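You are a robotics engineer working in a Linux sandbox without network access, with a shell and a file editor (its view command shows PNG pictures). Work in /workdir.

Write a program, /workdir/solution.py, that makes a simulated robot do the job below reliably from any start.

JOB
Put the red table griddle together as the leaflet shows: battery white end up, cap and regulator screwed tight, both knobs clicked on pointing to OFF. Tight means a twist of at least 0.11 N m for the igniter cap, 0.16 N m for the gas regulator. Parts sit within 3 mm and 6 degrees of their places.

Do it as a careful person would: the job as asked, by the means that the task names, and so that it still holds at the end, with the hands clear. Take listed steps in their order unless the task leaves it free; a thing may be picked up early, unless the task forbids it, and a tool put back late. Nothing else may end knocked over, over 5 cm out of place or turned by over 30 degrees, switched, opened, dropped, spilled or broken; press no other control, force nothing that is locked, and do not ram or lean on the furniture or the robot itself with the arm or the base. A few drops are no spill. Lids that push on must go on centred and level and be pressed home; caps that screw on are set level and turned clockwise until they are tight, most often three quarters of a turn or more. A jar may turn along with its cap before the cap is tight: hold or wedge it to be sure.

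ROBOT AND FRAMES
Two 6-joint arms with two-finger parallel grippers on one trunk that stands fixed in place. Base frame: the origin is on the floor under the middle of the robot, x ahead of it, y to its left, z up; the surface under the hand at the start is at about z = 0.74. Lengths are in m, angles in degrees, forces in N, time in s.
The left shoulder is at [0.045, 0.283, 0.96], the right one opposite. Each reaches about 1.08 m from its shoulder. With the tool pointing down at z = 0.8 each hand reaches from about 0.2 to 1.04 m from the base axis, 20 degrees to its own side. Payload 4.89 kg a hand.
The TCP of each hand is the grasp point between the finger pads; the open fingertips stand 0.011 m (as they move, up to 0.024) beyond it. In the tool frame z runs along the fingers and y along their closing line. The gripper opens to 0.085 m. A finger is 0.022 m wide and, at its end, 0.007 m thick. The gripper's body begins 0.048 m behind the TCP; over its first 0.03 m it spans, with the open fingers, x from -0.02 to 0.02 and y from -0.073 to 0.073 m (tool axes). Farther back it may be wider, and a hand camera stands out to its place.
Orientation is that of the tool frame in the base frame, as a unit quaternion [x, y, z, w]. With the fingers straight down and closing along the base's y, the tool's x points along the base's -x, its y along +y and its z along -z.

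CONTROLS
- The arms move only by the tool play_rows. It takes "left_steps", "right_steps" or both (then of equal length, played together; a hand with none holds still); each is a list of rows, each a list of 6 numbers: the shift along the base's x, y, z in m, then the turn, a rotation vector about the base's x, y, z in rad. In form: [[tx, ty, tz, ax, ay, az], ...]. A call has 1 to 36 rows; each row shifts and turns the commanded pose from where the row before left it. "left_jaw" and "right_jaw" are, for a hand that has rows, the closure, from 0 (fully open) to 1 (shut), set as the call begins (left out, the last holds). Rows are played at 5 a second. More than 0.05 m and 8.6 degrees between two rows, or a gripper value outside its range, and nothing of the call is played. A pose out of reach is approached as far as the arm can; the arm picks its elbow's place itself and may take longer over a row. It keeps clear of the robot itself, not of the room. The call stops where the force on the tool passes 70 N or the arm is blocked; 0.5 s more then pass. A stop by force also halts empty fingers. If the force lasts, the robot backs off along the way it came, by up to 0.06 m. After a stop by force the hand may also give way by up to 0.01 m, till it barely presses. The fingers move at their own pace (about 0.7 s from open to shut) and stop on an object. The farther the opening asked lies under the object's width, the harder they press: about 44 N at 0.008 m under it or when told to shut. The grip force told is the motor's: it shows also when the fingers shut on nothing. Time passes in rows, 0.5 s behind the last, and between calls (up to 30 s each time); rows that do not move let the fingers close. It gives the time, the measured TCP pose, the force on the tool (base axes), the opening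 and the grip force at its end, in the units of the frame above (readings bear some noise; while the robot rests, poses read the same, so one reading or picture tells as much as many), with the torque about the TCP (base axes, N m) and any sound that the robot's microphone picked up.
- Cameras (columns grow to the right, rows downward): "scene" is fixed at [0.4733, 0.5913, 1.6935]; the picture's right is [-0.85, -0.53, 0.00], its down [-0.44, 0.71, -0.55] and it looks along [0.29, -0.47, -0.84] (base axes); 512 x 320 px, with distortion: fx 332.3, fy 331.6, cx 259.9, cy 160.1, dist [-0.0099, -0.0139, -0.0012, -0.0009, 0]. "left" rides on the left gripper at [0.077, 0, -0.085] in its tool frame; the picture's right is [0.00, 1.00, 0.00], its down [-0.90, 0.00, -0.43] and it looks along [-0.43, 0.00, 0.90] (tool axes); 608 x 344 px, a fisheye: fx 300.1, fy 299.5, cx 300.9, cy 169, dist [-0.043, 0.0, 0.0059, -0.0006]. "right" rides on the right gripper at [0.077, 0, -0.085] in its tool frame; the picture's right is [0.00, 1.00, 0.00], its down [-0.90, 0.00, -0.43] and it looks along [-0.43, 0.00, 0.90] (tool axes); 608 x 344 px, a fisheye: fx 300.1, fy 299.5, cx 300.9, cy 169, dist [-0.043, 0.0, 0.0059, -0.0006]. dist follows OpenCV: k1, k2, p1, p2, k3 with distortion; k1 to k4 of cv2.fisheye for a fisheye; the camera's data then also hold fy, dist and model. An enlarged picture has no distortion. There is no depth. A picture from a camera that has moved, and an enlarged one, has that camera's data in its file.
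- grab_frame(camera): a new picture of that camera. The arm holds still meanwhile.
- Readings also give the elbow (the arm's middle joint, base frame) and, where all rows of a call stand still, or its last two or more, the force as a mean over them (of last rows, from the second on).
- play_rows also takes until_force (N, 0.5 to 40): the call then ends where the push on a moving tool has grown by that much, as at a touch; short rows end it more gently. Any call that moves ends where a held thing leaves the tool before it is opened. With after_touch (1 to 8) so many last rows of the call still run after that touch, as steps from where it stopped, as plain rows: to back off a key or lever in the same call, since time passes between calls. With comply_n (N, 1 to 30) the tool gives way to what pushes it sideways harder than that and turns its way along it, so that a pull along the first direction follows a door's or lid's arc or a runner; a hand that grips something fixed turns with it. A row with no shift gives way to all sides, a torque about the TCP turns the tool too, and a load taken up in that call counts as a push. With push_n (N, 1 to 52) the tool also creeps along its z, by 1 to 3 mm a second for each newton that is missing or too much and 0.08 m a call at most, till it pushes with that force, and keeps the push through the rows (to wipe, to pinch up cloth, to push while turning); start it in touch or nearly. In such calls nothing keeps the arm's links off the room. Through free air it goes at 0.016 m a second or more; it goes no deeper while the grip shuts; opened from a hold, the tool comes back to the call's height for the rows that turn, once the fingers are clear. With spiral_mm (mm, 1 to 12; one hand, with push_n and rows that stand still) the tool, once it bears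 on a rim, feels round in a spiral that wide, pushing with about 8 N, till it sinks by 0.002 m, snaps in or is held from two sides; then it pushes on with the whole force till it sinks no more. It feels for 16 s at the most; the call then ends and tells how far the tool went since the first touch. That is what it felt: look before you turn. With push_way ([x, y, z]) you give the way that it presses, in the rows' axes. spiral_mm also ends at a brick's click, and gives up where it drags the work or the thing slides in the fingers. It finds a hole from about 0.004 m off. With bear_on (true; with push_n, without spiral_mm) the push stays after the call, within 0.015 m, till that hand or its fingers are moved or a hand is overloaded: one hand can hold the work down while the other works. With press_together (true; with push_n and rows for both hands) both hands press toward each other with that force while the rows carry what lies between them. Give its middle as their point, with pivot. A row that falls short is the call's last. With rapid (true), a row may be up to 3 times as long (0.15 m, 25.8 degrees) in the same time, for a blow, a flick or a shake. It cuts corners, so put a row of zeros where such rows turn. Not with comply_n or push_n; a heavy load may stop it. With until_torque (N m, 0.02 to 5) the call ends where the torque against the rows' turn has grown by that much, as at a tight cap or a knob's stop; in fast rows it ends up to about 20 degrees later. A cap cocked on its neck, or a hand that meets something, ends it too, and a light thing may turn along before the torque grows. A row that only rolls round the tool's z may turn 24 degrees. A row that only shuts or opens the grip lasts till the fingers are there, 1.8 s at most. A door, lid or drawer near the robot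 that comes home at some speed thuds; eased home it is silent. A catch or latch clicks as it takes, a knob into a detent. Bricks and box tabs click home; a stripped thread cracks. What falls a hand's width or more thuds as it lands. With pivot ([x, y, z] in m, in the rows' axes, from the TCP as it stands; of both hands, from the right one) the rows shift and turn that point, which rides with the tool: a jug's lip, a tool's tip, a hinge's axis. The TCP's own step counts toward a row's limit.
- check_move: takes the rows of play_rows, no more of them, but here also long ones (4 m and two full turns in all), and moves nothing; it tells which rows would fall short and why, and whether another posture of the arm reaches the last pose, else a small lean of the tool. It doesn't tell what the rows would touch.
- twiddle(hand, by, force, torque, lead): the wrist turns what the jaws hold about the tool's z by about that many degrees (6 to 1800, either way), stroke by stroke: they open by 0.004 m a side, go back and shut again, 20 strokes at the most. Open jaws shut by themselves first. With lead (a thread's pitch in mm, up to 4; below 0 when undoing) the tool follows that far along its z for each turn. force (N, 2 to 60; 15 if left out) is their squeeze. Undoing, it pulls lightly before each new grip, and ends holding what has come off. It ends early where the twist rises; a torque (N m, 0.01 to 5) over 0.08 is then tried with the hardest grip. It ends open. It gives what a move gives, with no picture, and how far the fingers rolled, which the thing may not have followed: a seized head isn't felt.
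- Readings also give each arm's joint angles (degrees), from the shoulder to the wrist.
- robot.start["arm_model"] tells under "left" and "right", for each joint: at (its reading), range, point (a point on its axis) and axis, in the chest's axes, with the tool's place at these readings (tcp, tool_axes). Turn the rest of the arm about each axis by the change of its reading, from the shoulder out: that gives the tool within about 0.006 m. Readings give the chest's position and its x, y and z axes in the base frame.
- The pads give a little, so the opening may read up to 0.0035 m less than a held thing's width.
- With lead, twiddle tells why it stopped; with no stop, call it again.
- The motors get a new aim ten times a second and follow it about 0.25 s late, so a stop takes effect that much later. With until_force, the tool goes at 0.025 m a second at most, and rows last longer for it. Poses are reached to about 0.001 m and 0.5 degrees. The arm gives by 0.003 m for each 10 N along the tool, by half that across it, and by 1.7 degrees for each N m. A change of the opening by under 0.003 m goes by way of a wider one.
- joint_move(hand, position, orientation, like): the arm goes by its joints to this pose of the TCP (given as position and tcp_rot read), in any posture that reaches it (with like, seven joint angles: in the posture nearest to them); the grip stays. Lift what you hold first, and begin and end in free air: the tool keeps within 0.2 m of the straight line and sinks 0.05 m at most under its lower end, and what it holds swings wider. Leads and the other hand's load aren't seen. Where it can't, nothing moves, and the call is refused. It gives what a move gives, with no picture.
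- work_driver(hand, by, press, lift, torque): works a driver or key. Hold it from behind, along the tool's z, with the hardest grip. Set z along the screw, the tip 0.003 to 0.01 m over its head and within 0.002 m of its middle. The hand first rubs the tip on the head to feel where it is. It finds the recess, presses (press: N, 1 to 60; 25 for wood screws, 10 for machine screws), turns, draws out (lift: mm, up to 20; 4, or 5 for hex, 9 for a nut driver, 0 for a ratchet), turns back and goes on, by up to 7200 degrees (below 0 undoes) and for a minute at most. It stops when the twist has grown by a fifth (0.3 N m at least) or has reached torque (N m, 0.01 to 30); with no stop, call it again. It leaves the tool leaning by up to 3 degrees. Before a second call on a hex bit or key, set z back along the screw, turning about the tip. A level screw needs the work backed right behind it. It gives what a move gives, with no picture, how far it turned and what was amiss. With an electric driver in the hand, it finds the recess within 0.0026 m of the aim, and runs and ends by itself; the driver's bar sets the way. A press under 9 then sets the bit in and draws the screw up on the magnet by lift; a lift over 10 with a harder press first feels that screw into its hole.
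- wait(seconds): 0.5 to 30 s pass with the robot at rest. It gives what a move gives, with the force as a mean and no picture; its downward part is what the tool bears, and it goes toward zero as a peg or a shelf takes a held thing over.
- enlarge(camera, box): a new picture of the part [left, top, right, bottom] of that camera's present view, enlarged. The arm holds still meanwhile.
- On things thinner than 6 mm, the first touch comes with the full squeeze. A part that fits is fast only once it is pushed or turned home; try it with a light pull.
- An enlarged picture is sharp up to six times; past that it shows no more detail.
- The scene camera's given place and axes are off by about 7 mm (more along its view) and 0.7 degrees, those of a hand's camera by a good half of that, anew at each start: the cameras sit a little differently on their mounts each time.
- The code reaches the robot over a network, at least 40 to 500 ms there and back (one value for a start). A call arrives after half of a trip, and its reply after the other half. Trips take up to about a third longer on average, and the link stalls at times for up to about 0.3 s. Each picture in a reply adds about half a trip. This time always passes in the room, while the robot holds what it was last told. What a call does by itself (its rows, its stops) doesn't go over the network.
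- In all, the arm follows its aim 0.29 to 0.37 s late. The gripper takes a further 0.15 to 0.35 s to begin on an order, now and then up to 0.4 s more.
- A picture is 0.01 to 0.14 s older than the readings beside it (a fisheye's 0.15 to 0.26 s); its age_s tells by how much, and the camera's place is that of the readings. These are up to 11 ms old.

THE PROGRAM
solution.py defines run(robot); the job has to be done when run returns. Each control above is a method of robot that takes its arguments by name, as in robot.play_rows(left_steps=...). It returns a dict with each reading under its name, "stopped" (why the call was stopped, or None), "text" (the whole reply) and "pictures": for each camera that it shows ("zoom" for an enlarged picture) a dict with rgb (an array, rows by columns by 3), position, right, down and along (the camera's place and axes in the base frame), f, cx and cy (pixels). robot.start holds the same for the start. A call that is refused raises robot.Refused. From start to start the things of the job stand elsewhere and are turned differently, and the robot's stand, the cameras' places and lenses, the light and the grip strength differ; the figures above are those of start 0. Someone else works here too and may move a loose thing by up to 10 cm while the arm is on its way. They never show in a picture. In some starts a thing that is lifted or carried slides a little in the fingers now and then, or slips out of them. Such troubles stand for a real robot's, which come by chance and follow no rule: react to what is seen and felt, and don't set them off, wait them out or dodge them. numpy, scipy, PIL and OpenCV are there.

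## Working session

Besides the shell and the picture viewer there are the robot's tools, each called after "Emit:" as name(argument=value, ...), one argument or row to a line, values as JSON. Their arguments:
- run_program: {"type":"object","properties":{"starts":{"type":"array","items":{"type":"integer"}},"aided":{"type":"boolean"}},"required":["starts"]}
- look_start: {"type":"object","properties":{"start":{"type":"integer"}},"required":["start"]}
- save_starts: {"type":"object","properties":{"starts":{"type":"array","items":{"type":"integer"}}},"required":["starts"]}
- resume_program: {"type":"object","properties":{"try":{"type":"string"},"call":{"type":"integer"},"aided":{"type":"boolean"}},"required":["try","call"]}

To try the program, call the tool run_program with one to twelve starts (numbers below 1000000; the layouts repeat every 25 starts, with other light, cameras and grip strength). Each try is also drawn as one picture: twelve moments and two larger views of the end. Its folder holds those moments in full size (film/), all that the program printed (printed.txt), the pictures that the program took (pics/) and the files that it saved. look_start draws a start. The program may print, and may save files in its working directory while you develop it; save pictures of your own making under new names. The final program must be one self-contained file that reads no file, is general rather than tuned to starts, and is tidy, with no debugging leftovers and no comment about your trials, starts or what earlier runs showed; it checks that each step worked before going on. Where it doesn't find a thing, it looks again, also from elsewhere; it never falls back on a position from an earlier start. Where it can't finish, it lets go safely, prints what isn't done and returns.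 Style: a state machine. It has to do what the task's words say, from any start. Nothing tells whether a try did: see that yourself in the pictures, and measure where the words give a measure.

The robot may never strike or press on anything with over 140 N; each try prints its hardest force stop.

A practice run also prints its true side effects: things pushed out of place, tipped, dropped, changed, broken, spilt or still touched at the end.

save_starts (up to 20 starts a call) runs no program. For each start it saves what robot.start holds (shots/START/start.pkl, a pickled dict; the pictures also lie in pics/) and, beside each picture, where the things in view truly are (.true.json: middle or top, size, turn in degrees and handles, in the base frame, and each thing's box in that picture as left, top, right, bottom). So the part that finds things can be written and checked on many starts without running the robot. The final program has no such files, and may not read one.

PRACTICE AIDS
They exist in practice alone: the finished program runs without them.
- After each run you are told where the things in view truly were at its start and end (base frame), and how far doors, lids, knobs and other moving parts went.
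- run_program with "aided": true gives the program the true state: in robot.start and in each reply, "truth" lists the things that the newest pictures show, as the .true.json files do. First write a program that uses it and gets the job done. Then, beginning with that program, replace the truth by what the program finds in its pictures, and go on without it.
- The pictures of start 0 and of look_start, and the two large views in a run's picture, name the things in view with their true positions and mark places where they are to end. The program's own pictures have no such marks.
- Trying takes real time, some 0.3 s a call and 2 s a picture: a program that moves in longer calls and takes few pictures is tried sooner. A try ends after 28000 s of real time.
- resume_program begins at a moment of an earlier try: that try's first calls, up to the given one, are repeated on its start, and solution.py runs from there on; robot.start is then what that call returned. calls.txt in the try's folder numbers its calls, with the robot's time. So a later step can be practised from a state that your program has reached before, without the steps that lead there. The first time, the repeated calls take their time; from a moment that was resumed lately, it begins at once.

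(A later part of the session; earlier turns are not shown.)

```bash
cd /workdir/dev; cat src/g_job.py
```

```text
# ---------------------------------------------------------------- the job

# Where the hands look from, as (side, x, y, heading): the first round always, the others while something is missing.
SURVEY_ROUNDS = [
    [('right', 840, -240, 0), ('right', 700, -220, 0), ('left', 840, 400, 0), ('left', 700, 420, 0), ('left', 720, 100, 0)],
    [('left', 850, 100, 0), ('left', 800, 280, 70), ('left', 800, 500, -70),
     ('right', 800, -100, -70), ('right', 820, -280, 70), ('right', 720, 20, 0)],
    [('right', 680, -300, -90), ('right', 680, -60, 90), ('left', 680, 180, -90), ('left', 680, 580, 90),
     ('left', 880, 580, 0)]]

State = enum.Enum('State', 'CALIBRATE SURVEY CHOOSE OVERVIEW APPROACH GRASP JOIN SLIDE CARRY AIM HAND_OVER SEAT '
                           'CLICK RETRY RELEASE SCREW UNSCREW CHECK INSPECT RECOVER LOOK_AROUND PARK DONE')


class Job:
    """The state machine. Each state is a method that returns the next state or raises Trouble."""

    def __init__(self, robot):
        self.robot, self.world, self.sounds = robot, World(), []
        self.hands = {side: Hand(robot, side, self.sounds) for side in ('left', 'right')}
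        self.hand = self.hands['right']
        self.helper = None      # the other hand, while it holds the part too
        self.part = None        # what is to be gripped
        self.sled = None        # what is to be slid along the table by that grip, if anything
        self.way = None         # how far that is to slide
        self.plan = None
        self.taken_from = None  # where the part lay
        self.focus = None       # where to look first after a trouble
        self.gazed = None       # the place that was looked at closely since anything was last moved
        self.looks = self.tries = self.troubles = 0
        self.doubts = True      # whether anything may have jolted the parts in their seats

    def run(self, state=State.CALIBRATE):
        while state is not State.DONE:
            try:
                state = getattr(self, state.name.lower())()
            except (Trouble, self.robot.Refused) as trouble:
                print(f'{state.name}: {trouble}')
                self.troubles, self.doubts = self.troubles + 1, True
                state = State.DONE if state is State.PARK else State.PARK if self.troubles > 20 else State.RECOVER
        left = [part.kind.name for part in self.world.parts if not part.done]
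        print('Not done: ' + ', '.join(left) if left else 'The griddle is put together.')

    # ---- moving about

    def use(self, hand):
        """Clears the other hand away."""
        if hand is not self.hand:
            self.travel(self.hand.home)
            self.hand = hand

    def travel(self, target, opening=None):
        """Takes the hand, with what it holds, over all that is in the way."""
        hand, held = self.hand, self.world.riders(self.hand)
        start = hand.pose
        points = np.vstack([hand_shape(round(width)).hull for width in (hand.opening, opening or hand.opening)]
                           + [moved(part.local, part.shape.hull) for part in held])
        points = np.vstack([points @ between(start, target, share)[:3, :3].T for share in (0, 0.33, 0.67, 1)])
        hang = -points[:, 2].min()
        radius = norm(points[points[:, 2] < 55 - hang, :2], axis=1).max()
        top = self.world.top_along(start[:3, 3], target[:3, 3], radius + 15, *held)
        height = hang + (top + 12 if held else max(top + 20, TABLE_TOP + 80))
        path = [hand.drawn_in(raised(pose, height - pose[2, 3])) for pose in (start, target) if pose[2, 3] < height - 3]
        if not held or target[2, 3] >= height - 3:
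            path.append(target)
        hand.go(*path, step=25 if held else 45, opening=opening)

    def back_off(self):
        """Opens the fingers a little and rises clear of the table's things."""
        hand = self.hand
        hand.set_jaws(hand.opening + 10)
        hand.go(hand.drawn_in(withdrawn(hand.pose, max(25, TABLE_TOP + 130 - hand.pose[2, 3]))), step=15)

    def dismiss(self):
        """The helping hand, if there is one, lets go and clears away."""
        if self.helper:
            hand, self.hand, self.helper = self.hand, self.helper, None
            hand.partner = self.hand.partner = None
            try:
                self.back_off()
                self.travel(self.hand.home)
            finally:
                self.hand = hand

    def feel_hold(self):
        if not self.hand.holds(self.plan.pick.hold.width):
            raise Trouble(f'the {self.part.kind.name} is not in the fingers as it should be')

    # ---- finding things

    def calibrate(self):
        for hand in self.hands.values():
            hand.set_jaws(51)
            for offset in (0, 60, 120):
                mount = camera_mount(hand.picture(NEAR_BOX), hand.opening)
                if mount is not None:
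                    hand.mount = mount
                    break
                hand.go(shift(offset) @ hand.home)
            else:
                print(f'The {hand.side} camera does not make out its fingers.')
                return State.PARK
        return State.SURVEY

    def survey(self):
        """Finds everything that lies on the table."""
        world, views = self.world, {side: [] for side in self.hands}
        for viewpoints, least in zip(SURVEY_ROUNDS, (0.76, 0.7, LIKELY)):
            for side, x, y, yaw in viewpoints:
                self.use(self.hands[side])
                self.travel(shift(x, y, TABLE_TOP + 270) @ turn(z=yaw) @ DOWN, 85)
                views[side].append(self.hand.look())
                world.add_table(views[side][-1])
            missing = world.review(views.values(), least)
            if not missing:
                if not world.surveyed:
                    world.note_clutter(views['left'] + views['right'])
                return State.CHOOSE
        print('Not found: ' + ', '.join(thing.kind.name for thing in missing))
        return State.PARK

    def gaze_at(self, point):
        """Views of a place on the table from up to three sides."""
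        self.gazed = point = np.r_[point[:2], TABLE_TOP]
        yaws = np.array([100, 0, -100]) * (1 if heading(self.hand.pose) > 0 else -1) + (0, 25, -25)[self.troubles % 3]
        poses = {hand: [pose for yaw in yaws if (pose := hand.gaze(point, yaw)) is not None]
                 for hand in self.hands.values()}
        self.use(max(poses, key=lambda hand: (len(poses[hand]), hand.sign * (point[1] - 40) + 200 * (hand is self.hand))))
        views = []
        for pose in poses[self.hand]:
            self.travel(pose, 85)
            views.append(self.hand.look())
        return views

    def look_around(self):
        """Looks closely where something has gone wrong."""
        views = self.gaze_at(self.focus)
        return State.CHOOSE if views and not self.world.review([views], 0.7) else State.SURVEY

    def refind(self, thing, views):
        """Measures a thing anew. A poor match counts only right where it was; the plate hides most of the body."""
        base = thing.base
        if base:
            self.refind(base, views)
        merit, pose = self.world.confirm(thing, views, RIDING if base else RESTING)
        least = 0.15 if thing.kind is BODY and self.part.kind is PLATE else FAINT
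        if merit < (least if norm((pose - thing.pose)[:3, 3]) < 3 else LIKELY):
            self.focus = thing.centre
            if base:
                thing.put(None)
            raise Trouble(f'the {thing.kind.name} is not where it was')
        pose = pointed(thing.kind, pose, views)
        thing.put(pose, base) if base else self.world.place(thing, pose)

    # ---- deciding

    def pull_needed(self, sled, parts, place):
        """How far a thing has to come along its own axis till the parts' places on it are handy."""
        hands = [self.hands['left' if part.pose[1, 3] > 40 else 'right'] for part in parts]
        for pull in range(0, 130, 5):
            if all(handy(hand, part.kind, sled.pose @ shift(-pull) @ place(part)) for hand, part in zip(hands, parts)):
                return pull and pull + 5
        return 0

    def free_slide(self, sled, way):
        """As much of the way as a thing can slide without meeting another or the table's edge."""
        free, least = np.zeros(3), min(3, self.world.room(sled, sled.pose) - 0.5)
        for share in np.linspace(0, 1, int(norm(way) / 8) + 2)[1:]:
            if self.world.room(sled, shift(*share * way) @ sled.pose) < least:
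                break
            free = share * way
        return free

    def slides(self, todo):
        """The slides that are due before the next part, each as (what slides, what is gripped, the way)."""
        body, block, guards = self.world.body, self.world.block, self.world.riders(self.world.block)
        pulls = [self.pull_needed(body, [part], lambda part: shift(10) @ part.seat) for part in todo]
        if pulls[0]:
            yield body, body, -(max(pulls) + 4) * body.pose[:3, 0]
        if todo[0] in guards:
            back = (block.home - block.pose)[:3, 3] * [1, 1, 0]
            if len(guards) == 1 and norm(back) > 25:
                yield block, guards[0], back
            elif len(guards) > 1:
                yield block, guards[-1], -self.pull_needed(block, guards[:1], attrgetter('local')) * block.pose[:3, 0]

    def choose(self):
        """Takes the next part, or first slides the body or the guard block to where the arms reach it."""
        world = self.world
        for part in world.parts:
            if part.kind.clicks and part.done and 'pop' in self.sounds:
                part.put(part.pose)
                part.done = False
        self.sounds.clear()
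        todo = [part for part in world.parts if not part.done]
        if not todo or todo[0].attempts >= 14:
            return State.PARK
        part = todo[0]
        part.attempts += 1
        self.part, self.sled, self.looks, self.tries = part, None, 0, 0
        if part.base is world.body and part.kind.lead:
            return State.SCREW
        if part.kind.clicks and part.base is world.body:
            part.put(part.pose)
        elif not part.kind.clicks and not part.kind.lead and world.sits(part, part.pose):
            part.put(world.seat(part), world.body)
            return State.INSPECT
        if part.base is None and part.fallen and (self.gazed is None or norm((part.centre - self.gazed)[:2]) > 50):
            self.focus = part.centre
            return State.LOOK_AROUND
        for sled, handle, way in self.slides(todo) if part.attempts < 5 else ():
            way = self.free_slide(sled, way)
            if norm(way) > 6:
                self.part, self.sled, self.way = handle, sled, way
                return State.APPROACH
        return State.OVERVIEW if part.kind.heavy else State.APPROACH

    def overview(self):
        """Before the plate covers them, looks once more whether the parts that lie loose in their seats are there."""
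        world, views = self.world, []
        self.use(self.hands['left'])
        for y in (-70, 70):
            self.travel(self.hand.drawn_in(world.body.pose @ shift(0, y, 240) @ DOWN), 85)
            views.append(self.hand.look())
        self.refind(world.body, views)
        for part in world.riders(world.body) if self.doubts else ():
            if not part.kind.clicks and not part.kind.lead and world.shows(views, part):
                merit, pose = world.confirm(part, views, RIDING)
                part.done = merit > FAINT and world.sits(part, pose)
        self.doubts = False
        return State.APPROACH if all(part.done for part in world.parts[:-1]) else State.CHOOSE

    # ---- taking a part

    def planner(self, part, lift=True):
        return Planner(self.world, list(self.hands.values()), part, part.pose, lift)

    def slide_plan(self, handle, way):
        goals = shift(*way) @ handle.pose @ np.array(handle.kind.same)
        return self.planner(handle, lift=False).move(Purpose.SLIDE, lambda hold: goals, handle.kind.lean)

    def make_room(self):
        """Chooses the shortest slide of the plate or the body after which there is a way to take the part."""
        world, part = self.world, self.part
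        sleds = [sled for sled in (world.parts[-1], world.body) if sled.base is None and not sled.fallen
                 and (sled is part or clearance(sled.shape, sled.pose, part.shape, part.pose, 60) < 60)]
        for length, sled, yaw in itertools.product((25, 50, 90), sleds, range(0, 360, 45)):
            way, start = moved(turn(z=yaw), (length, 0, 0)), sled.pose
            if norm(self.free_slide(sled, way) - way) < 1 and self.slide_plan(sled, way):
                sled.put(shift(*way) @ start)
                helps = self.planner(part).any_way()
                sled.put(start)
                if helps:
                    self.part, self.sled, self.way, self.looks = sled, sled, way, 0
                    return True
        return False

    def hover(self):
        tool = self.plan.pick.tool
        return withdrawn(tool, max(self.part.points()[:, 2].max() + 35, TABLE_TOP + 80) + 26 - tool[2, 3])

    def look_from_above(self):
        self.travel(self.hand.drawn_in(self.hover()), 60)
        self.looks += 1
        self.refind(self.part, [self.hand.look()])

    def approach(self):
        """Hovers over the part and looks at it, until the plan made from that look starts right there."""
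        part, self.focus = self.part, self.part.centre
        self.plan = self.slide_plan(part, self.way) if self.sled else self.planner(part).any_way()
        if self.plan is None and not self.sled and self.make_room():
            return State.APPROACH
        if self.plan is None or self.looks > 4:
            raise Trouble(f'no way to take the {part.kind.name}')
        self.use(self.plan.pick.hand)
        hover, here = self.hover(), self.hand.pose
        if self.looks and norm((hover - here)[:3, 3]) < 30 and norm(rotvec(hover @ inv(here))) < 35:
            return State.GRASP
        self.look_from_above()
        return State.APPROACH

    def grasp(self):
        """Comes down round the part, makes sure that it is still there, and shuts the fingers."""
        hand, part, pick = self.hand, self.part, self.plan.pick
        tool = withdrawn(pick.tool, 3 * pick.hold.flat)
        hand.go(hand.drawn_in(withdrawn(tool, hand.pose[2, 3] - tool[2, 3])), opening=pick.hold.width + pick.spare)
        if not hand.move(tool, step=5, until_force=6) and hand.pose[2, 3] > tool[2, 3] + 3:
            raise Trouble(f'the fingers met something on their way to the {part.kind.name}')
        merit, pose = self.world.confirm(part, [hand.look()], RIDING if part.base else RESTING)
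        if merit < FAINT and part.attempts < 4 or merit > LIKELY and norm((pose - part.pose)[:2, 3]) > 7:
            raise Trouble(f'the {part.kind.name} is not between the fingers')
        hand.settle(tool, 1.3)
        if pick.hold.flat:
            hand.move(tool @ shift(z=12), step=2, until_force=3)
        hand.set_jaws(0)
        self.feel_hold()
        if self.sled:
            return State.SLIDE
        if self.plan.purpose is Purpose.BRACE:
            return State.JOIN
        self.take(hand, pick)
        hand.partner = self.helper
        self.taken_from, self.gazed = pick.pose if part.shape.lowest(pick.pose) < TABLE_TOP + 10 else None, None
        return State.CARRY

    def join(self):
        """While one hand keeps its hold, the other comes over the part's far side."""
        self.helper, self.plan = self.hand, self.plan.then
        self.hand = self.plan.pick.hand
        self.look_from_above()
        self.plan.pick.pose = self.part.pose
        return State.GRASP

    def take(self, hand, stance):
        """Notes the part as held; the pads have centred it and turned it to their faces."""
        off = inv(hand.pose) @ stance.tool
        self.part.put(hand.pose @ shift(off[0, 3], 0, off[2, 3]) @ inv(stance.hold.tool), hand)

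    def slide(self):
        hand, sled, start = self.hand, self.sled, self.hand.pose
        hand.move(shift(*self.way) @ start, step=5, until_force=35)
        sled.put(shift(*(hand.pose - start)[:2, 3]) @ sled.pose)
        self.let_go()
        self.refind(sled, [hand.look()])
        return State.CHOOSE

    # ---- putting it in its place

    def goal_tool(self):
        """The tool's pose with the part at its goal."""
        goal = self.plan.put.pose
        if self.plan.purpose is Purpose.SEAT:
            seats = self.world.seat(self.part) @ np.array(self.part.kind.same)
            goal = seats[norm(seats - goal, axis=1)[:, :3].sum(1).argmin()]
        return goal @ inv(self.part.local)

    def carry(self):
        over = {Purpose.SEAT: self.part.kind.entry + 15, Purpose.STAGE: 15, Purpose.PASS: 0}
        self.travel(raised(self.goal_tool(), over[self.plan.purpose]))
        self.feel_hold()
        return State.AIM

    def aim(self):
        """Measures how the part sits in the fingers and, in the same picture, where its seat is."""
        hand, part, world, views = self.hand, self.part, self.world, [self.hand.look()]
        if self.plan.purpose is Purpose.SEAT:
            self.refind(world.body, views)
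        merit, pose = world.confirm_held(part, views)
        if merit < FAINT:
            raise Trouble(f'the {part.kind.name} is not made out in the fingers')
        part.put(pointed(part.kind, pose, views), hand)
        if self.plan.purpose is Purpose.PASS:
            return State.HAND_OVER
        tool = raised(self.goal_tool(), part.kind.rest * (self.plan.purpose is Purpose.SEAT))
        if world.gap(hand_shape(self.plan.put.hold.width), tool, part) < -2.5:
            raise Trouble(f'the {part.kind.name} has slid too far in the fingers')
        return State.SEAT

    def hand_over(self):
        """The other hand comes from its side and grips the part; only then does this one let go."""
        giver, plan = self.hand, self.plan
        take = replace(plan.then.pick, pose=self.part.pose @ inv(plan.put.pose) @ plan.then.pick.pose)
        taker, ready = take.hand, take.tool @ shift(z=-80)
        taker.go(ready, opening=take.hold.width + take.spare)
        if taker.move(take.tool, step=5, until_force=5):
            taker.settle(take.tool, 1.3)
            taker.set_jaws(0)
        if not taker.holds(take.hold.width):
            taker.set_jaws(take.hold.width + take.spare)
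            taker.go(ready, taker.home, step=25)
            giver.set_jaws(0)
            raise Trouble(f'the {taker.side} hand did not get hold of the {self.part.kind.name}')
        giver.set_jaws(plan.put.hold.width + plan.put.spare)
        self.take(taker, take)
        self.plan, self.taken_from = plan.then, None
        try:
            giver.go(giver.pose @ shift(z=-80), giver.home, step=25)
        finally:
            self.hand = taker
        return State.CARRY

    def seat(self):
        """Lowers the part onto its seat or the table; where it bears too high, it feels round for the way in."""
        hand, kind, goal = self.hand, self.part.kind, self.goal_tool()
        seating = self.plan.purpose is Purpose.SEAT
        entry, rest = (kind.entry, kind.rest) if seating else (2, 0)
        hand.go(raised(goal, max(hand.pose[2, 3] - goal[2, 3], entry + 4)), step=25)
        if hand.move(raised(goal, entry + 3), step=5, until_force=6):
            hand.settle(raised(goal, entry + 3), 0.45 if seating else 3)
            hand.move(raised(goal, rest - (0 if seating and kind is BATTERY else 3)), step=2, until_force=4)
        self.feel_hold()
        if seating and rest + 2 < hand.pose[2, 3] - goal[2, 3] < entry + 2:
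            hand.feel_round()
        if hand.pose[2, 3] - goal[2, 3] > (rest + kind.slop if seating else 6) and not self.clicked():
            return State.RETRY
        return State.CLICK if seating and kind.clicks else State.RELEASE

    def clicked(self):
        return self.sounds[-1:] == ['snap']

    def click(self):
        """Pushes a little harder each time, till the part is heard to click on."""
        for push in (8, 12, 16):
            if not self.clicked():
                self.hand.play([STILL] * 5, push_n=push, push_way=[0, 0, -1])
        return State.RELEASE if self.clicked() else State.RETRY

    def retry(self):
        """Lifts a part that has not gone home, to aim anew."""
        hand, kind = self.hand, self.part.kind
        hand.go(raised(hand.pose, max(10, self.goal_tool()[2, 3] + kind.entry + 15 - hand.pose[2, 3])), step=10)
        self.feel_hold()
        self.tries += 1
        if self.tries > 3:
            raise Trouble(f'the {kind.name} does not go home')
        return State.AIM

    def let_go(self):
        """Opens the fingers a little and rises to where the camera sees the part."""
        hand = self.hand
        hand.set_jaws(hand.opening + 10)
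        clear = self.part.points()[:, 2].max() + 30 - hand.pose[2, 3]
        hand.go(withdrawn(hand.pose, max(clear, 10)), step=12)
        hand.go(raised(hand.pose, 28), opening=60)

    def release(self):
        part, world, self.focus = self.part, self.world, self.part.centre
        if self.plan.purpose is Purpose.STAGE:
            world.place(part, self.plan.put.pose)
            self.let_go()
            return State.CHOOSE
        part.put(world.seat(part), world.body)
        if part.kind.lead:
            return State.SCREW
        self.dismiss()
        self.let_go()
        return State.CHECK

    def straddle(self):
        """Brings the open fingers upright round a part that sits on its thread; gives that stance."""
        part, hold = self.part, self.part.kind.plain_holds[0]
        poses = raised(part.pose, part.kind.rest) @ np.array(ROUND)
        options = [stance for hand in self.hands.values() for stance in stances(hand, hold, poses, lift=False)]
        if not options:
            raise Trouble(f'no hand reaches the {part.kind.name} from above')
        stance = min(options, key=lambda stance: (stance.hand is not self.hand,
                                                  abs(heading(stance.tool) - heading(self.plan.put.tool))))
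        hand = stance.hand
        self.use(hand)
        if norm((stance.tool - hand.pose)[:3, 3]) > 25:
            self.travel(raised(stance.tool, 70), hold.width + 10)
        hand.set_jaws(hold.width + 10)
        hand.go(stance.tool, step=10)
        hand.settle(stance.tool, 0.7)
        return stance

    def screw(self):
        """Screws the part on till it is tight. One that binds early or never is not on its thread."""
        hand, part, kind = self.straddle().hand, self.part, self.part.kind
        for _ in range(3):
            part.rolled += hand.screw(1080, torque=kind.twist, lead=kind.lead)
            tight = 'torque asked for' in hand.text
            if tight or part.rolled > 2500:
                break
        self.let_go()
        if tight and part.rolled > 540:
            return State.CHECK
        return State.UNSCREW

    def unscrew(self):
        """Takes the part off its thread, to set it anew."""
        part, stance = self.part, self.straddle()
        stance.hand.screw(-1800, lead=-part.kind.lead)
        part.rolled, self.taken_from = 0.0, None
        part.put(stance.pose)
        if not stance.hand.holds(stance.hold.width):
            raise Trouble(f'the {part.kind.name} does not come off its thread')
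        stance.hand.set_jaws(0)
        self.take(stance.hand, replace(stance, pose=stance.hand.pose @ inv(stance.hold.tool)))
        return State.RETRY

    def measure(self, views, spread):
        """Where the part is seen near its seat, or None."""
        self.refind(self.world.body, views)
        merit, pose = self.world.confirm(self.part, views, spread)
        return pointed(self.part.kind, pose, views) if merit > LIKELY else None

    def accept(self, pose):
        part = self.part
        part.done = pose is not None and self.world.sits(part, pose) and (self.clicked() or not part.kind.clicks)
        if part.done and part.kind.clicks:
            self.sounds.clear()
        return part.done

    def check(self):
        """Looks whether the part sits in its place."""
        return State.CHOOSE if self.accept(self.measure([self.hand.look()], RIDING)) else State.INSPECT

    def inspect(self):
        """Looks at a doubtful part from three sides."""
        part, self.focus = self.part, self.part.centre
        pose = self.measure(self.gaze_at(part.centre), TUMBLED)
        if self.accept(pose):
            return State.CHOOSE
        if part.kind.lead and pose is not None and misfit(part.kind, pose, part.pose)[0] < 12:
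            return State.UNSCREW
        part.put(pose)
        raise Trouble(f'the {part.kind.name} does not sit in its place')

    # ---- troubles and the end

    def resting_tool(self, part):
        """The tool's pose with the held part back where it was taken, or else on a free spot; None if there is none."""
        hand, shape = self.hand, hand_shape(round(self.hand.opening + 10))
        lowered = raised(part.pose, TABLE_TOP - min(part.shape.lowest(part.pose), shape.lowest(hand.pose)))
        spots = [shift(*spot - part.centre[:2]) @ lowered for spot in self.world.free_spots(part)]
        tools = (pose @ inv(part.local) for pose in [self.taken_from] + spots * (not part.kind.heavy) if pose is not None)
        return next((tool for tool in tools if hand.reaches(tool) and self.world.gap(shape, tool, part) > -2), None)

    def set_down(self):
        """Frees the hands; what they still hold is lowered till it bears."""
        for part in self.world.riders(self.hand):
            self.focus, lost = part.centre, 'left the tool' in self.hand.stopped
            hands = sorted({self.hand, self.helper or self.hand}, key=attrgetter('opening'))
            if lost or hands[0].opening < 1:
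                part.put(None)
                if self.helper:
                    self.helper, self.hand = hands
                    self.dismiss()
                    if self.hand.opening > 1:
                        self.hand.move(raised(self.hand.pose, TABLE_TOP + 45 - self.hand.pose[2, 3]), step=3, until_force=5)
                continue
            hand, tool = self.hand, self.resting_tool(part)
            if tool is not None and norm((tool - hand.pose)[:3, 3]) > 5 and self.troubles < 22:
                self.travel(raised(tool, 25))
            hand.move(raised(hand.pose, TABLE_TOP - 5 - part.shape.lowest(part.pose)), step=3, until_force=4)
            self.focus = part.centre
            part.put(part.pose)
        self.dismiss()
        self.back_off()

    def recover(self):
        self.set_down()
        return State.LOOK_AROUND if self.world.surveyed else State.SURVEY

    def park(self):
        self.set_down()
        self.travel(self.hand.home)
        return State.DONE


def run(robot):
    Job(robot).run()
```

```bash
cd /workdir/dev; cat build.py wrap.py lg.py vl.py ed.py; ls ../runs | tail -30; ls ../runs/024_start4 | head -30
```

```text
"""build.py final | build.py dev [stop-expression] [run-folder call [state]]"""
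import glob,sys,pickle
s=''.join(open(f).read() for f in sorted(glob.glob('/workdir/dev/src/[a-h]_*.py')))
if sys.argv[1]=='dev':
    stop=sys.argv[2] if len(sys.argv)>2 and sys.argv[2] else '()'; R=None
    if len(sys.argv)>4:
        L=[x for x in pickle.load(open(f'/workdir/runs/{sys.argv[3]}/states.pkl','rb')) if x['call']==int(sys.argv[4]) and (len(sys.argv)<6 or x['state']==sys.argv[5])]
        R=L[0]; print('resume',R['state'],R['call'])
    s+=open('/workdir/dev/wrap.py').read()+f'\nRESUME={R!r}\ndef STOP(job,px): return {stop}\n'
open('/workdir/solution.py','w').write(s); compile(s,'solution.py','exec'); print(len(s.split('\n')),'lines')


# ======================= development wrapper (not part of the final program)
import pickle, base64, time, sys, traceback
np.set_printoptions(suppress=True, linewidth=200)
def _v(T): return None if T is None else np.round(np.r_[T[:3,3],rotvec(T)],1)
class _Proxy:
    def __init__(s, r, n): s._r=r; s.n=n; s.start=r.start; s.Refused=r.Refused; s.truth=None; s.pic=None; s.clock=0
    def __getattr__(s, name):
        f=getattr(s._r,name)
        def call(**k):
            s.n+=1; r=f(**k); s.truth=r.get('truth') or s.truth; s.clock=r.get('clock',s.clock)
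            if name in('enlarge','grab_frame'):
                s.pic=list(r['pictures'].values())[0]; return r
            h=k.get('hand') or ('left' if 'left_steps' in k else 'right')
            t=[l[:150] for l in r['text'].split('\n') if not l.startswith(('left_','right_','chest','clock','left joints','right joints'))]
            o={a:(round(b,2) if isinstance(b,float) else b) for a,b in k.items() if not a.endswith('_steps') and a!='hand'}
            if 'left_steps' in k and 'right_steps' in k: t.append(f"R p={np.round(np.array(r['right_position'])*1000,1)} F={r['right_wrist_force']} w={r['right_gripper_width']*1000:.1f}")
            _log(f"   #{s.n} t={r['clock']:.0f} {h[0]} {name[:4]} n={len(k.get(h+'_steps',[]))} {o or ''} p={np.round(np.array(r[h+'_position'])*1000,1)} F={r[h+'_wrist_force']} w={r[h+'_gripper_width']*1000:.1f} g={r[h+'_gripper_force']} {t or ''}")
            return r
        return call
_LOG=open('log.txt','w')
def _log(*a): print(*a,file=_LOG,flush=True)
def _dplan(p,kind):
    st=lambda s: dict(vars(s),hand=s.hand.side,hold=[i for i,h in enumerate(kind.holds) if h is s.hold][0])
    try: return p and dict(purpose=p.purpose.name,pick=st(p.pick),put=st(p.put),then=_dplan(p.then,kind))
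    except IndexError: return None
def _lplan(d,kind,H):
    st=lambda s: Stance(**dict(s,hand=H[s['hand']],hold=kind.holds[s['hold']]))
    return d and Plan(Purpose[d['purpose']],st(d['pick']),st(d['put']),_lplan(d['then'],kind,H))
def _dump(job):
    W=job.world; H=job.hands
    ref=lambda b: None if b is None else b.side if isinstance(b,Hand) else W.things.index(b)
    return dict(things=[dict({k:v for k,v in vars(t).items() if k not in('kind','shape','seat')},base=ref(t.base)) for t in W.things],table=W.table,clutter=W.clutter,surveyed=W.surveyed,
        hands={h:{k:v for k,v in vars(x).items() if k not in('robot','sounds','partner')} for h,x in H.items()},helper=job.helper and job.helper.side,partner=bool(job.hand.partner),hand=job.hand.side,part=ref(job.part),sled=ref(job.sled),
        plan=job.part and _dplan(job.plan,job.part.kind),rest={k:v for k,v in vars(job).items() if k not in('robot','world','hands','hand','part','sled','plan','sounds','helper') and not callable(v)})
def _load(d,robot):
    robot.start=dict(robot.start,**_START0) if robot else None
    job=Job(robot); W=job.world; H=job.hands
    ref=lambda b: None if b is None else H[b] if isinstance(b,str) else W.things[b]
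    for t,x in zip(W.things,d['things']): vars(t).update(x,base=ref(x['base']))
    W.table,W.clutter,W.surveyed=d['table'],d['clutter'].reshape(-1,3),d['surveyed']
    for h,x in d['hands'].items(): vars(H[h]).update(x)
    job.hand=H[d['hand']]; job.part=ref(d['part']); job.sled=ref(d['sled']); vars(job).update(d['rest'])
    job.helper=H.get(d.get('helper')); job.hand.partner=job.helper if d.get('partner') else None
    job.plan=d['plan'] and _lplan(d['plan'],job.part.kind,H)
    return job
def _pack(x):
    if isinstance(x,np.ndarray): return ('ND',x.tolist(),str(x.dtype))
    if isinstance(x,np.generic): return x.item()
    if isinstance(x,dict): return {k:_pack(v) for k,v in x.items()}
    if isinstance(x,list): return [_pack(v) for v in x]
    return x
def _unpack(x):
    if isinstance(x,tuple) and x and x[0]=='ND': return np.array(x[1],x[2])
    if isinstance(x,dict): return {k:_unpack(v) for k,v in x.items()}
    if isinstance(x,list): return [_unpack(v) for v in x]
    return x
def _st(s): return f"{s.hand.side[0]} w{s.hold.width}+{s.spare} c{s.cost:.1f} lean{angle(-s.tool[:3,2],UP):.0f} hd{heading(s.tool):.0f} at{s.tool[:3,3].round()}"
def _pl(p): return 'none' if p is None else f"{p.purpose.name} [{_st(p.pick)}] -> [{_st(p.put)}]"+(' then '+_pl(p.then) if p.then else '')
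_START0={}
def run(robot):
    R=_unpack(RESUME); px=_Proxy(robot,R['call'] if R else 0)
    if R: _START0.update(R['start'])
    start0=R['start'] if R else {k:robot.start[k] for k in('arm_model','chest axes','chest position')}
    job=_load(R['job'],px) if R else Job(px); states=[]; looks=[]; W=job.world; cur=['']
    confirm0,hunt0,look0=World.confirm,World.hunt,Hand.look
    def logged(f0):
      def confirm(w,t,views,*a,**k):
        t0=time.process_time(); m,T=f0(w,t,views,*a,**k)
        _log(f"      confirm {t.kind.name} m={m:.2f} d={_v(inv(t.pose)@T)} at {T[:3,3].round()} {time.process_time()-t0:.1f}s")
        if looks: looks[-1]['fits'].append((t.kind.name,T,m))
        return m,T
      return confirm
    def hunt(w,t,views,tumbled):
        t0=time.process_time(); m,T=hunt0(w,t,views,tumbled)
        if m>.3 or tumbled: _log(f"      hunt{'T' if tumbled else ''} {t.kind.name} m={m:.2f} at {None if T is None else moved(T,t.shape.centre).round()} up {None if T is None else T[2,:3].round(2)} {time.process_time()-t0:.1f}s")
        return m,T
    def look(hand):
        v=look0(hand); pic=dict(px.pic); pic['rgb']=cv2.imencode('.png',pic['rgb'])[1]
        looks.append(dict(n=px.n,state=cur[0],pic=pic,hand=hand.side,job=_dump(job),truth=px.truth,fits=[])); _log(f"   #{px.n} look {hand.side[0]}"); return v
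    World.confirm,World.confirm_held,World.hunt,Hand.look=logged(confirm0),logged(World.confirm_held),hunt,look
    def traced(st,f):
        def g():
            if st.name in STOP(job,px): print('STOP at',st.name,px.n); return State.DONE
            cur[0]=st.name; states.append(dict(call=px.n,state=st.name,job=_dump(job),start=start0))
            _log(f"{st.name} #{px.n} {job.part and job.part.kind.name} {'slide '+job.sled.kind.name if job.sled else ''}")
            k=len(looks); plan=job.plan; t0=time.process_time()
            try: return f()
            except (Trouble,px.Refused) as e: _log('!!! TROUBLE',e); print('#',px.n,end=' '); raise
            except Exception: _log('!!! CRASH',traceback.format_exc()); raise
            finally:
                if job.plan is not plan and st.name=='APPROACH': _log('      plan',_pl(job.plan),f'{time.process_time()-t0:.1f}s')
                for l in looks[k:]: l['after']=_dump(job); pickle.dump(l,open(f"look{l['n']:03d}.pkl",'wb')); l['pic']=None
                pickle.dump(_pack(states),open('states.pkl','wb'))
        return g
    if 'DROP' in STOP(job,px):
        # practice only: let a part fall on the way now and then, to exercise the recovery
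        rng=np.random.default_rng(int(abs(px.start['left_position'][0])*1e4)+px.n); carry0=job.carry; dropped=[]
        def carry():
            h=job.hand; p=job.part
            if p.attempts>1 or p in dropped or job.plan.purpose is not Purpose.SEAT or rng.random()>DROP_P(p.kind): return carry0()
            dropped.append(p)
            got=[]; h.play=lambda rows,*a,**k: got.extend(rows); job.travel(raised(job.goal_tool(),p.kind.entry+15)); del h.play
            top=next((i for i,r in enumerate(got) if r==STILL),1); k=int(min(len(got)-1,top+rng.choice([-1,0,1,2,3,4,5,6,8,10]))); k=max(k,1)
            h.play(got[:k]); at=h.pose[:3,3].copy(); h.play(got[k:k+3],p.kind.width+3.5 if hasattr(p.kind,'width') else job.plan.pick.hold.width+3.5)
            h.play([STILL],job.plan.pick.hold.width+20); h.play([STILL]*2,0); _log('DROPPED',p.kind.name,at.round()); print('DROPPED',p.kind.name,px.n)
            job.feel_hold(); return State.AIM
        job.carry=carry
    for st in State:
        if st is not State.DONE: setattr(job,st.name.lower(),traced(st,getattr(job,st.name.lower())))
    job.run(State[R['state']] if R else State.CALIBRATE)
    print('clock',px.clock,'calls',px.n,'cpu',round(time.process_time()))
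def DROP_P(kind): return .3
"""lg.py run [from [to]] : compact log"""
import sys,re
run=sys.argv[1]; a=int(sys.argv[2]) if len(sys.argv)>2 else 0; b=int(sys.argv[3]) if len(sys.argv)>3 else 99999; n=0
for l in open(f'/workdir/runs/{run}/log.txt'):
    m=re.search(r'#(\d+)',l)
    if m: n=int(m[1])
    if not a<=n<=b: continue
    l=re.sub(r' +',' ',l.rstrip())
    l=re.sub(r"\{'(left|right)_jaw': ([\d.]+)\}",lambda m:f'jaw{85*(1-float(m[2])):.0f}',l)
    for x,y in(("'",""),(' play',''),('until_force: ','uf'),('[ ','['),(' ]',']'),(', ',' '),('-0. ','0 '),(' 0. ',' 0 '),('; the commanded pose is now the measured one',''),('stopped in row','row'),(' (right hand)',''),(' (left hand)',''),('push_way: [0 0 -1]',''),('the push on the tool grew by','push+')): l=l.replace(x,y)
    l=re.sub(r'F=\[(\S+) (\S+) (\S+)\]',lambda m:'F=[%.0f %.0f %.0f]'%tuple(map(float,m.groups())) if max(abs(float(x)) for x in m.groups())>1.8 else '',l)
    l=re.sub(r' g=0\.\d','',l); l=re.sub(r' t=\d+','',l); l=re.sub(r' +',' ',l)
    print(l[:260])
"""vl.py run n [n ...] [-raw] [-s scale] : montage of looks with the model after the state drawn"""
from lib import *
import sys
class _R: start=pickle.load(open('/workdir/shots/0/start.pkl','rb'))
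def world_of(d):
    W=World(); H={h:Hand(_R,h,[]) for h in('left','right')}
    for h,x in d['hands'].items(): vars(H[h]).update(x)
    ref=lambda b: None if b is None else H[b] if isinstance(b,str) else W.things[b]
    for t,x in zip(W.things,d['things']): vars(t).update(x,base=ref(x['base']))
    W.table=d['table']; W.clutter=d.get('clutter',W.clutter); W.surveyed=d.get('surveyed',False); return W,H,ref(d['part'])
def load(run,n,after=False):
    l=pickle.load(open(f'/workdir/runs/{run}/look{n:03d}.pkl','rb')); pic=dict(l['pic']); pic['rgb']=cv2.imdecode(pic['rgb'],1)
    W,H,part=world_of(l['after' if after else 'job']); h=H[l['hand']]
    v=View(pic,h.mount,h.tint); v=v.among([(hand_shape(l['job']['hands'][l['hand']]['opening'],False),v.tool,0.7)])
    return l,v,W,h,part
def looks(run): return sorted(int(f[-7:-4]) for f in glob.glob(f'/workdir/runs/{run}/look*.pkl'))
def tile(ims,cols,out):
    h=max(i.shape[0] for i in ims); w=max(i.shape[1] for i in ims); rows=(len(ims)+cols-1)//cols
    M=np.zeros((h*rows,w*cols,3),np.uint8)
    for k,i in enumerate(ims): M[k//cols*h:k//cols*h+i.shape[0],k%cols*w:k%cols*w+i.shape[1]]=i
    cv2.imwrite(out,M)
if __name__=='__main__':
    a=sys.argv[1:]; raw='-raw' in a; a=[x for x in a if x!='-raw']; S=None
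    if '-s' in a: i=a.index('-s'); S=float(a[i+1]); del a[i:i+2]
    ims=[]; run=None; items=[]
    for x in a:
        if '_' in x: run=x
        else: items.append((run,int(x)))
    for run,n in items:
        l,v,W,h,part=load(run,n,True)
        its=[] if raw else [(t.shape,t.pose if t.base is not h else v.tool@t.local) for t in W.known()]
        cols=1 if len(items)==1 else 2 if len(items) in(2,4) else 3 if len(items)<10 else 4
        s=S or min(1500/cols,900)/v.size[0]; im=None
        base=draw(v,[],s,1.3)[::-1,::-1].copy()
        for sh,T in its:
            vv=v.among([(a_,b_,0.5) for a_,b_ in its if b_ is not T])
            P,uv,nn=vv.edge_points(sh,T)
            if not len(P): continue
            o,g=vv.nearest_edges(uv,nn,2)
            for u,oo,gg in list(zip(uv,o,g))[::2]: cv2.circle(base,tuple((((u+.5)*s-.5)*16).astype(int)),12,(255,0,255) if gg<2.4 else (0,255,0) if abs(oo)<1 else (255,255,0),-1,cv2.LINE_AA,4)
        im=base[::-1,::-1].copy(); cv2.putText(im,f"{run} {n} {l['state']}",(5,15),0,.5,(0,255,255),1); ims.append(im)
    tile(ims,cols,'/workdir/pics/v.png')
def sub(f,*pairs):
    f='/workdir/dev/src/'+{'a':'a_geometry','b':'b_shapes','c':'c_vision','d':'d_hand','e':'e_things','f':'f_plans','g':'g_job'}[f]+'.py' if len(f)==1 else f
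    s=open(f).read()
    for a,b in pairs:
        if isinstance(a,tuple):
            assert s.count(a[0])==1,(f,a,s.count(a[0])); i=s.index(a[0]); j=s.index(a[1],i) if a[1] else len(s); s=s[:i]+b+s[j:]
        else:
            assert s.count(a)==1,(f,a,s.count(a)); s=s.replace(a,b)
    open(f,'w').write(s)
015_start3
016_start0
016_start1
016_start2
016_start3
016_start4
016_start5
016_start6
016_start7
017_start25
017_start27
017_start29
017_start31
017_start33
017_start34
017_start35
017_start36
018_start0
019_start2
020_start2
021_start2
022_start0
022_start1
022_start2
022_start3
023_start4
023_start5
023_start6
023_start7
024_start4
calls.txt
film
film.png
log.txt
look249.pkl
look251.pkl
look253.pkl
look256.pkl
look258.pkl
look260.pkl
look262.pkl
look264.pkl
look268.pkl
look270.pkl
look272.pkl
look275.pkl
look278.pkl
look282.pkl
look292.pkl
look294.pkl
look296.pkl
look298.pkl
look302.pkl
look304.pkl
look306.pkl
look308.pkl
look311.pkl
look319.pkl
look321.pkl
look323.pkl
```

```bash
cd /workdir/dev; export OMP_NUM_THREADS=1; python lg.py 024_start4 370 400; python vl.py 024_start4 $(ls ../runs/024_start4/look*.pkl | sed 's/.*look//;s/.pkl//' | awk '$1>=370 && $1<=396' | tr '\n' ' ')
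```

```text
 #370 l n=15 jaw85 p=[921.4 2.2 904.1] w=85.1
 #371 look l
 #372 l n=15 jaw85 p=[893. 33.5 896.7] w=85.1
 #373 look l
 confirm body m=0.85 d=[0.4 0.8 0.3 0 0. -0.] at [790. 79. 740.] 2.2s
 confirm drip cup m=0.78 d=[-0.6 -0.4 0.3 -0.3 2.4 -1.3] at [912. -17. 766.] 1.6s
CHOOSE #373 drip cup
OVERVIEW #373 cooking plate
 #374 l n=14 jaw85 p=[792.9 10.2 981.1] w=85.1
 #375 look l
 #376 l n=4 jaw85 p=[787.5 148.8 979.8] w=85.1
 #377 look l
 confirm body m=0.87 d=[-0.2 -0.5 -0.2 0 0. 0.] at [790. 79. 740.] 0.7s
 confirm burner tube m=0.85 d=[-0.1 0.2 0.5 -0.7 0.2 0.1] at [786. 139. 774.] 0.5s
 confirm burner tube m=0.84 d=[0.2 0.1 0.3 2.7 -0.1 -0.2] at [793. 19. 774.] 0.4s
 confirm long guard m=0.91 d=[-0.3 -0.6 -0.1 0 -0.3 0.2] at [883. 118. 774.] 0.4s
 confirm short guard m=0.82 d=[-0.1 -0.2 0 -0.1 0.9 -0.1] at [797. -67. 774.] 0.4s
 confirm short guard m=0.74 d=[0. 0.1 0 -0.9 -0.2 0.] at [782. 224. 774.] 0.4s
 confirm drip cup m=0.88 d=[0.6 0.1 0.2 1.1 0.6 0.] at [913. -17. 765.] 0.4s
APPROACH #377 cooking plate
 #378 l n=7 p=[620.7 398.9 1039.7] w=85.1
 #379 r n=18 jaw60 p=[704.7 271.1 844.9] w=60.1
 #380 look r
 confirm cooking plate m=0.83 d=[-0.4 -1.4 0 0 0 0.1] at [735. 405. 739.] 0.7s
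 plan BRACE [r w3+20 c4.7 lean23 hd1 at[706. 269. 787.]] -> [r w3+9 c1.8 lean23 hd3 at[764. -59. 858.]] then SEAT [l w3+20 c1.6 lean0 hd1 at[758. 544. 784.]] -> [l w3+9 c0.4 lean0 hd3 at[808. 216. 855.]] 2.2s
APPROACH #380 cooking plate
 plan BRACE [r w3+20 c4.9 lean23 hd1 at[706. 268. 787.]] -> [r w3+9 c1.8 lean23 hd3 at[764. -59. 858.]] then SEAT [l w3+20 c1.6 lean0 hd1 at[757. 542. 784.]] -> [l w3+9 c0.4 lean0 hd3 at[808. 216. 855.]] 1.1s
GRASP #380 cooking plate
 #381 r n=1 jaw23 p=[705.2 269.3 845.1] w=23.2
 #382 r n=12 {uf6} p=[706. 267.8 787.1] w=22.8
 #383 look r
 confirm cooking plate m=0.63 d=[0.2 0.4 0 0. 0 -0.] at [735. 406. 739.] 0.7s
 #384 r n=1 p=[704.2 269.4 787.] w=23.2
 #385 r n=1 jaw0 p=[704.2 269.5 787.] w=3.8 g=16.6
JOIN #385 cooking plate
 #386 l n=7 jaw60 p=[758.4 544.9 846.2] w=60.4
 #387 look l
 confirm cooking plate m=0.96 d=[0.9 0 0 0. 0 0.2] at [736. 405. 739.] 0.2s
GRASP #387 cooking plate
 #388 l n=1 jaw23 p=[758.2 543. 845.8] w=23.2
 #389 l n=13 {uf6} p=[757.2 541.4 783.9] w=23.2
 #390 look l
 confirm cooking plate m=0.82 d=[0.3 0.1 0 0. 0 -0.2] at [737. 405. 739.] 0.7s
 #391 l n=1 p=[757.5 542.3 784.2] w=23.2
 #392 l n=1 jaw0 p=[757.4 542.6 784.3] w=3.4 g=16.4
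CARRY #392 cooking plate
 #393 l n=20 p=[807.9 217.7 901.] F=[-2 -0 -3] w=3.4 g=16.7 [R p=[760.7 -57.3 903.9] F=[2 -2 -2] w=3.8]
AIM #393 cooking plate
 #394 look l
 confirm body m=0.00 d=[0.4 -1.3 0 0 0 0.2] at [790. 78. 740.] 1.1s
!!! TROUBLE the body is not where it was
RECOVER #394 cooking plate
 #395 l n=14 p=[757.1 542.7 895.5] F=[-2 5 -4] w=3.4 g=16.2 [R p=[704.9 269.1 898.8] F=[-0 -5 -2] w=3.8]
 #396 l n=19 {uf4} p=[757.1 541.3 838.8] F=[-1 2 -3] w=3.4 g=15.8 [R p=[704.8 267.4 843.3] F=[1 -2 -3] w=3.8]
 #397 l n=19 {uf4} p=[758.3 542. 784.7] F=[-2 1 -4] w=3.4 g=16.5 ["row 19: the force on the tool changed by as much as was asked; the commanded pose now lies on the rows line as far along as t" R p=[705.2 268.2 787.9] F=[0 -2 -2] w=3.8]
 #398 r n=1 jaw14 p=[704.7 268.4 787.8] w=14.0
 #399 r n=6 p=[705.8 268.6 872.6] w=14.0
 #400 r n=18 p=[617.9 -398.1 1038.2] w=14.0
```

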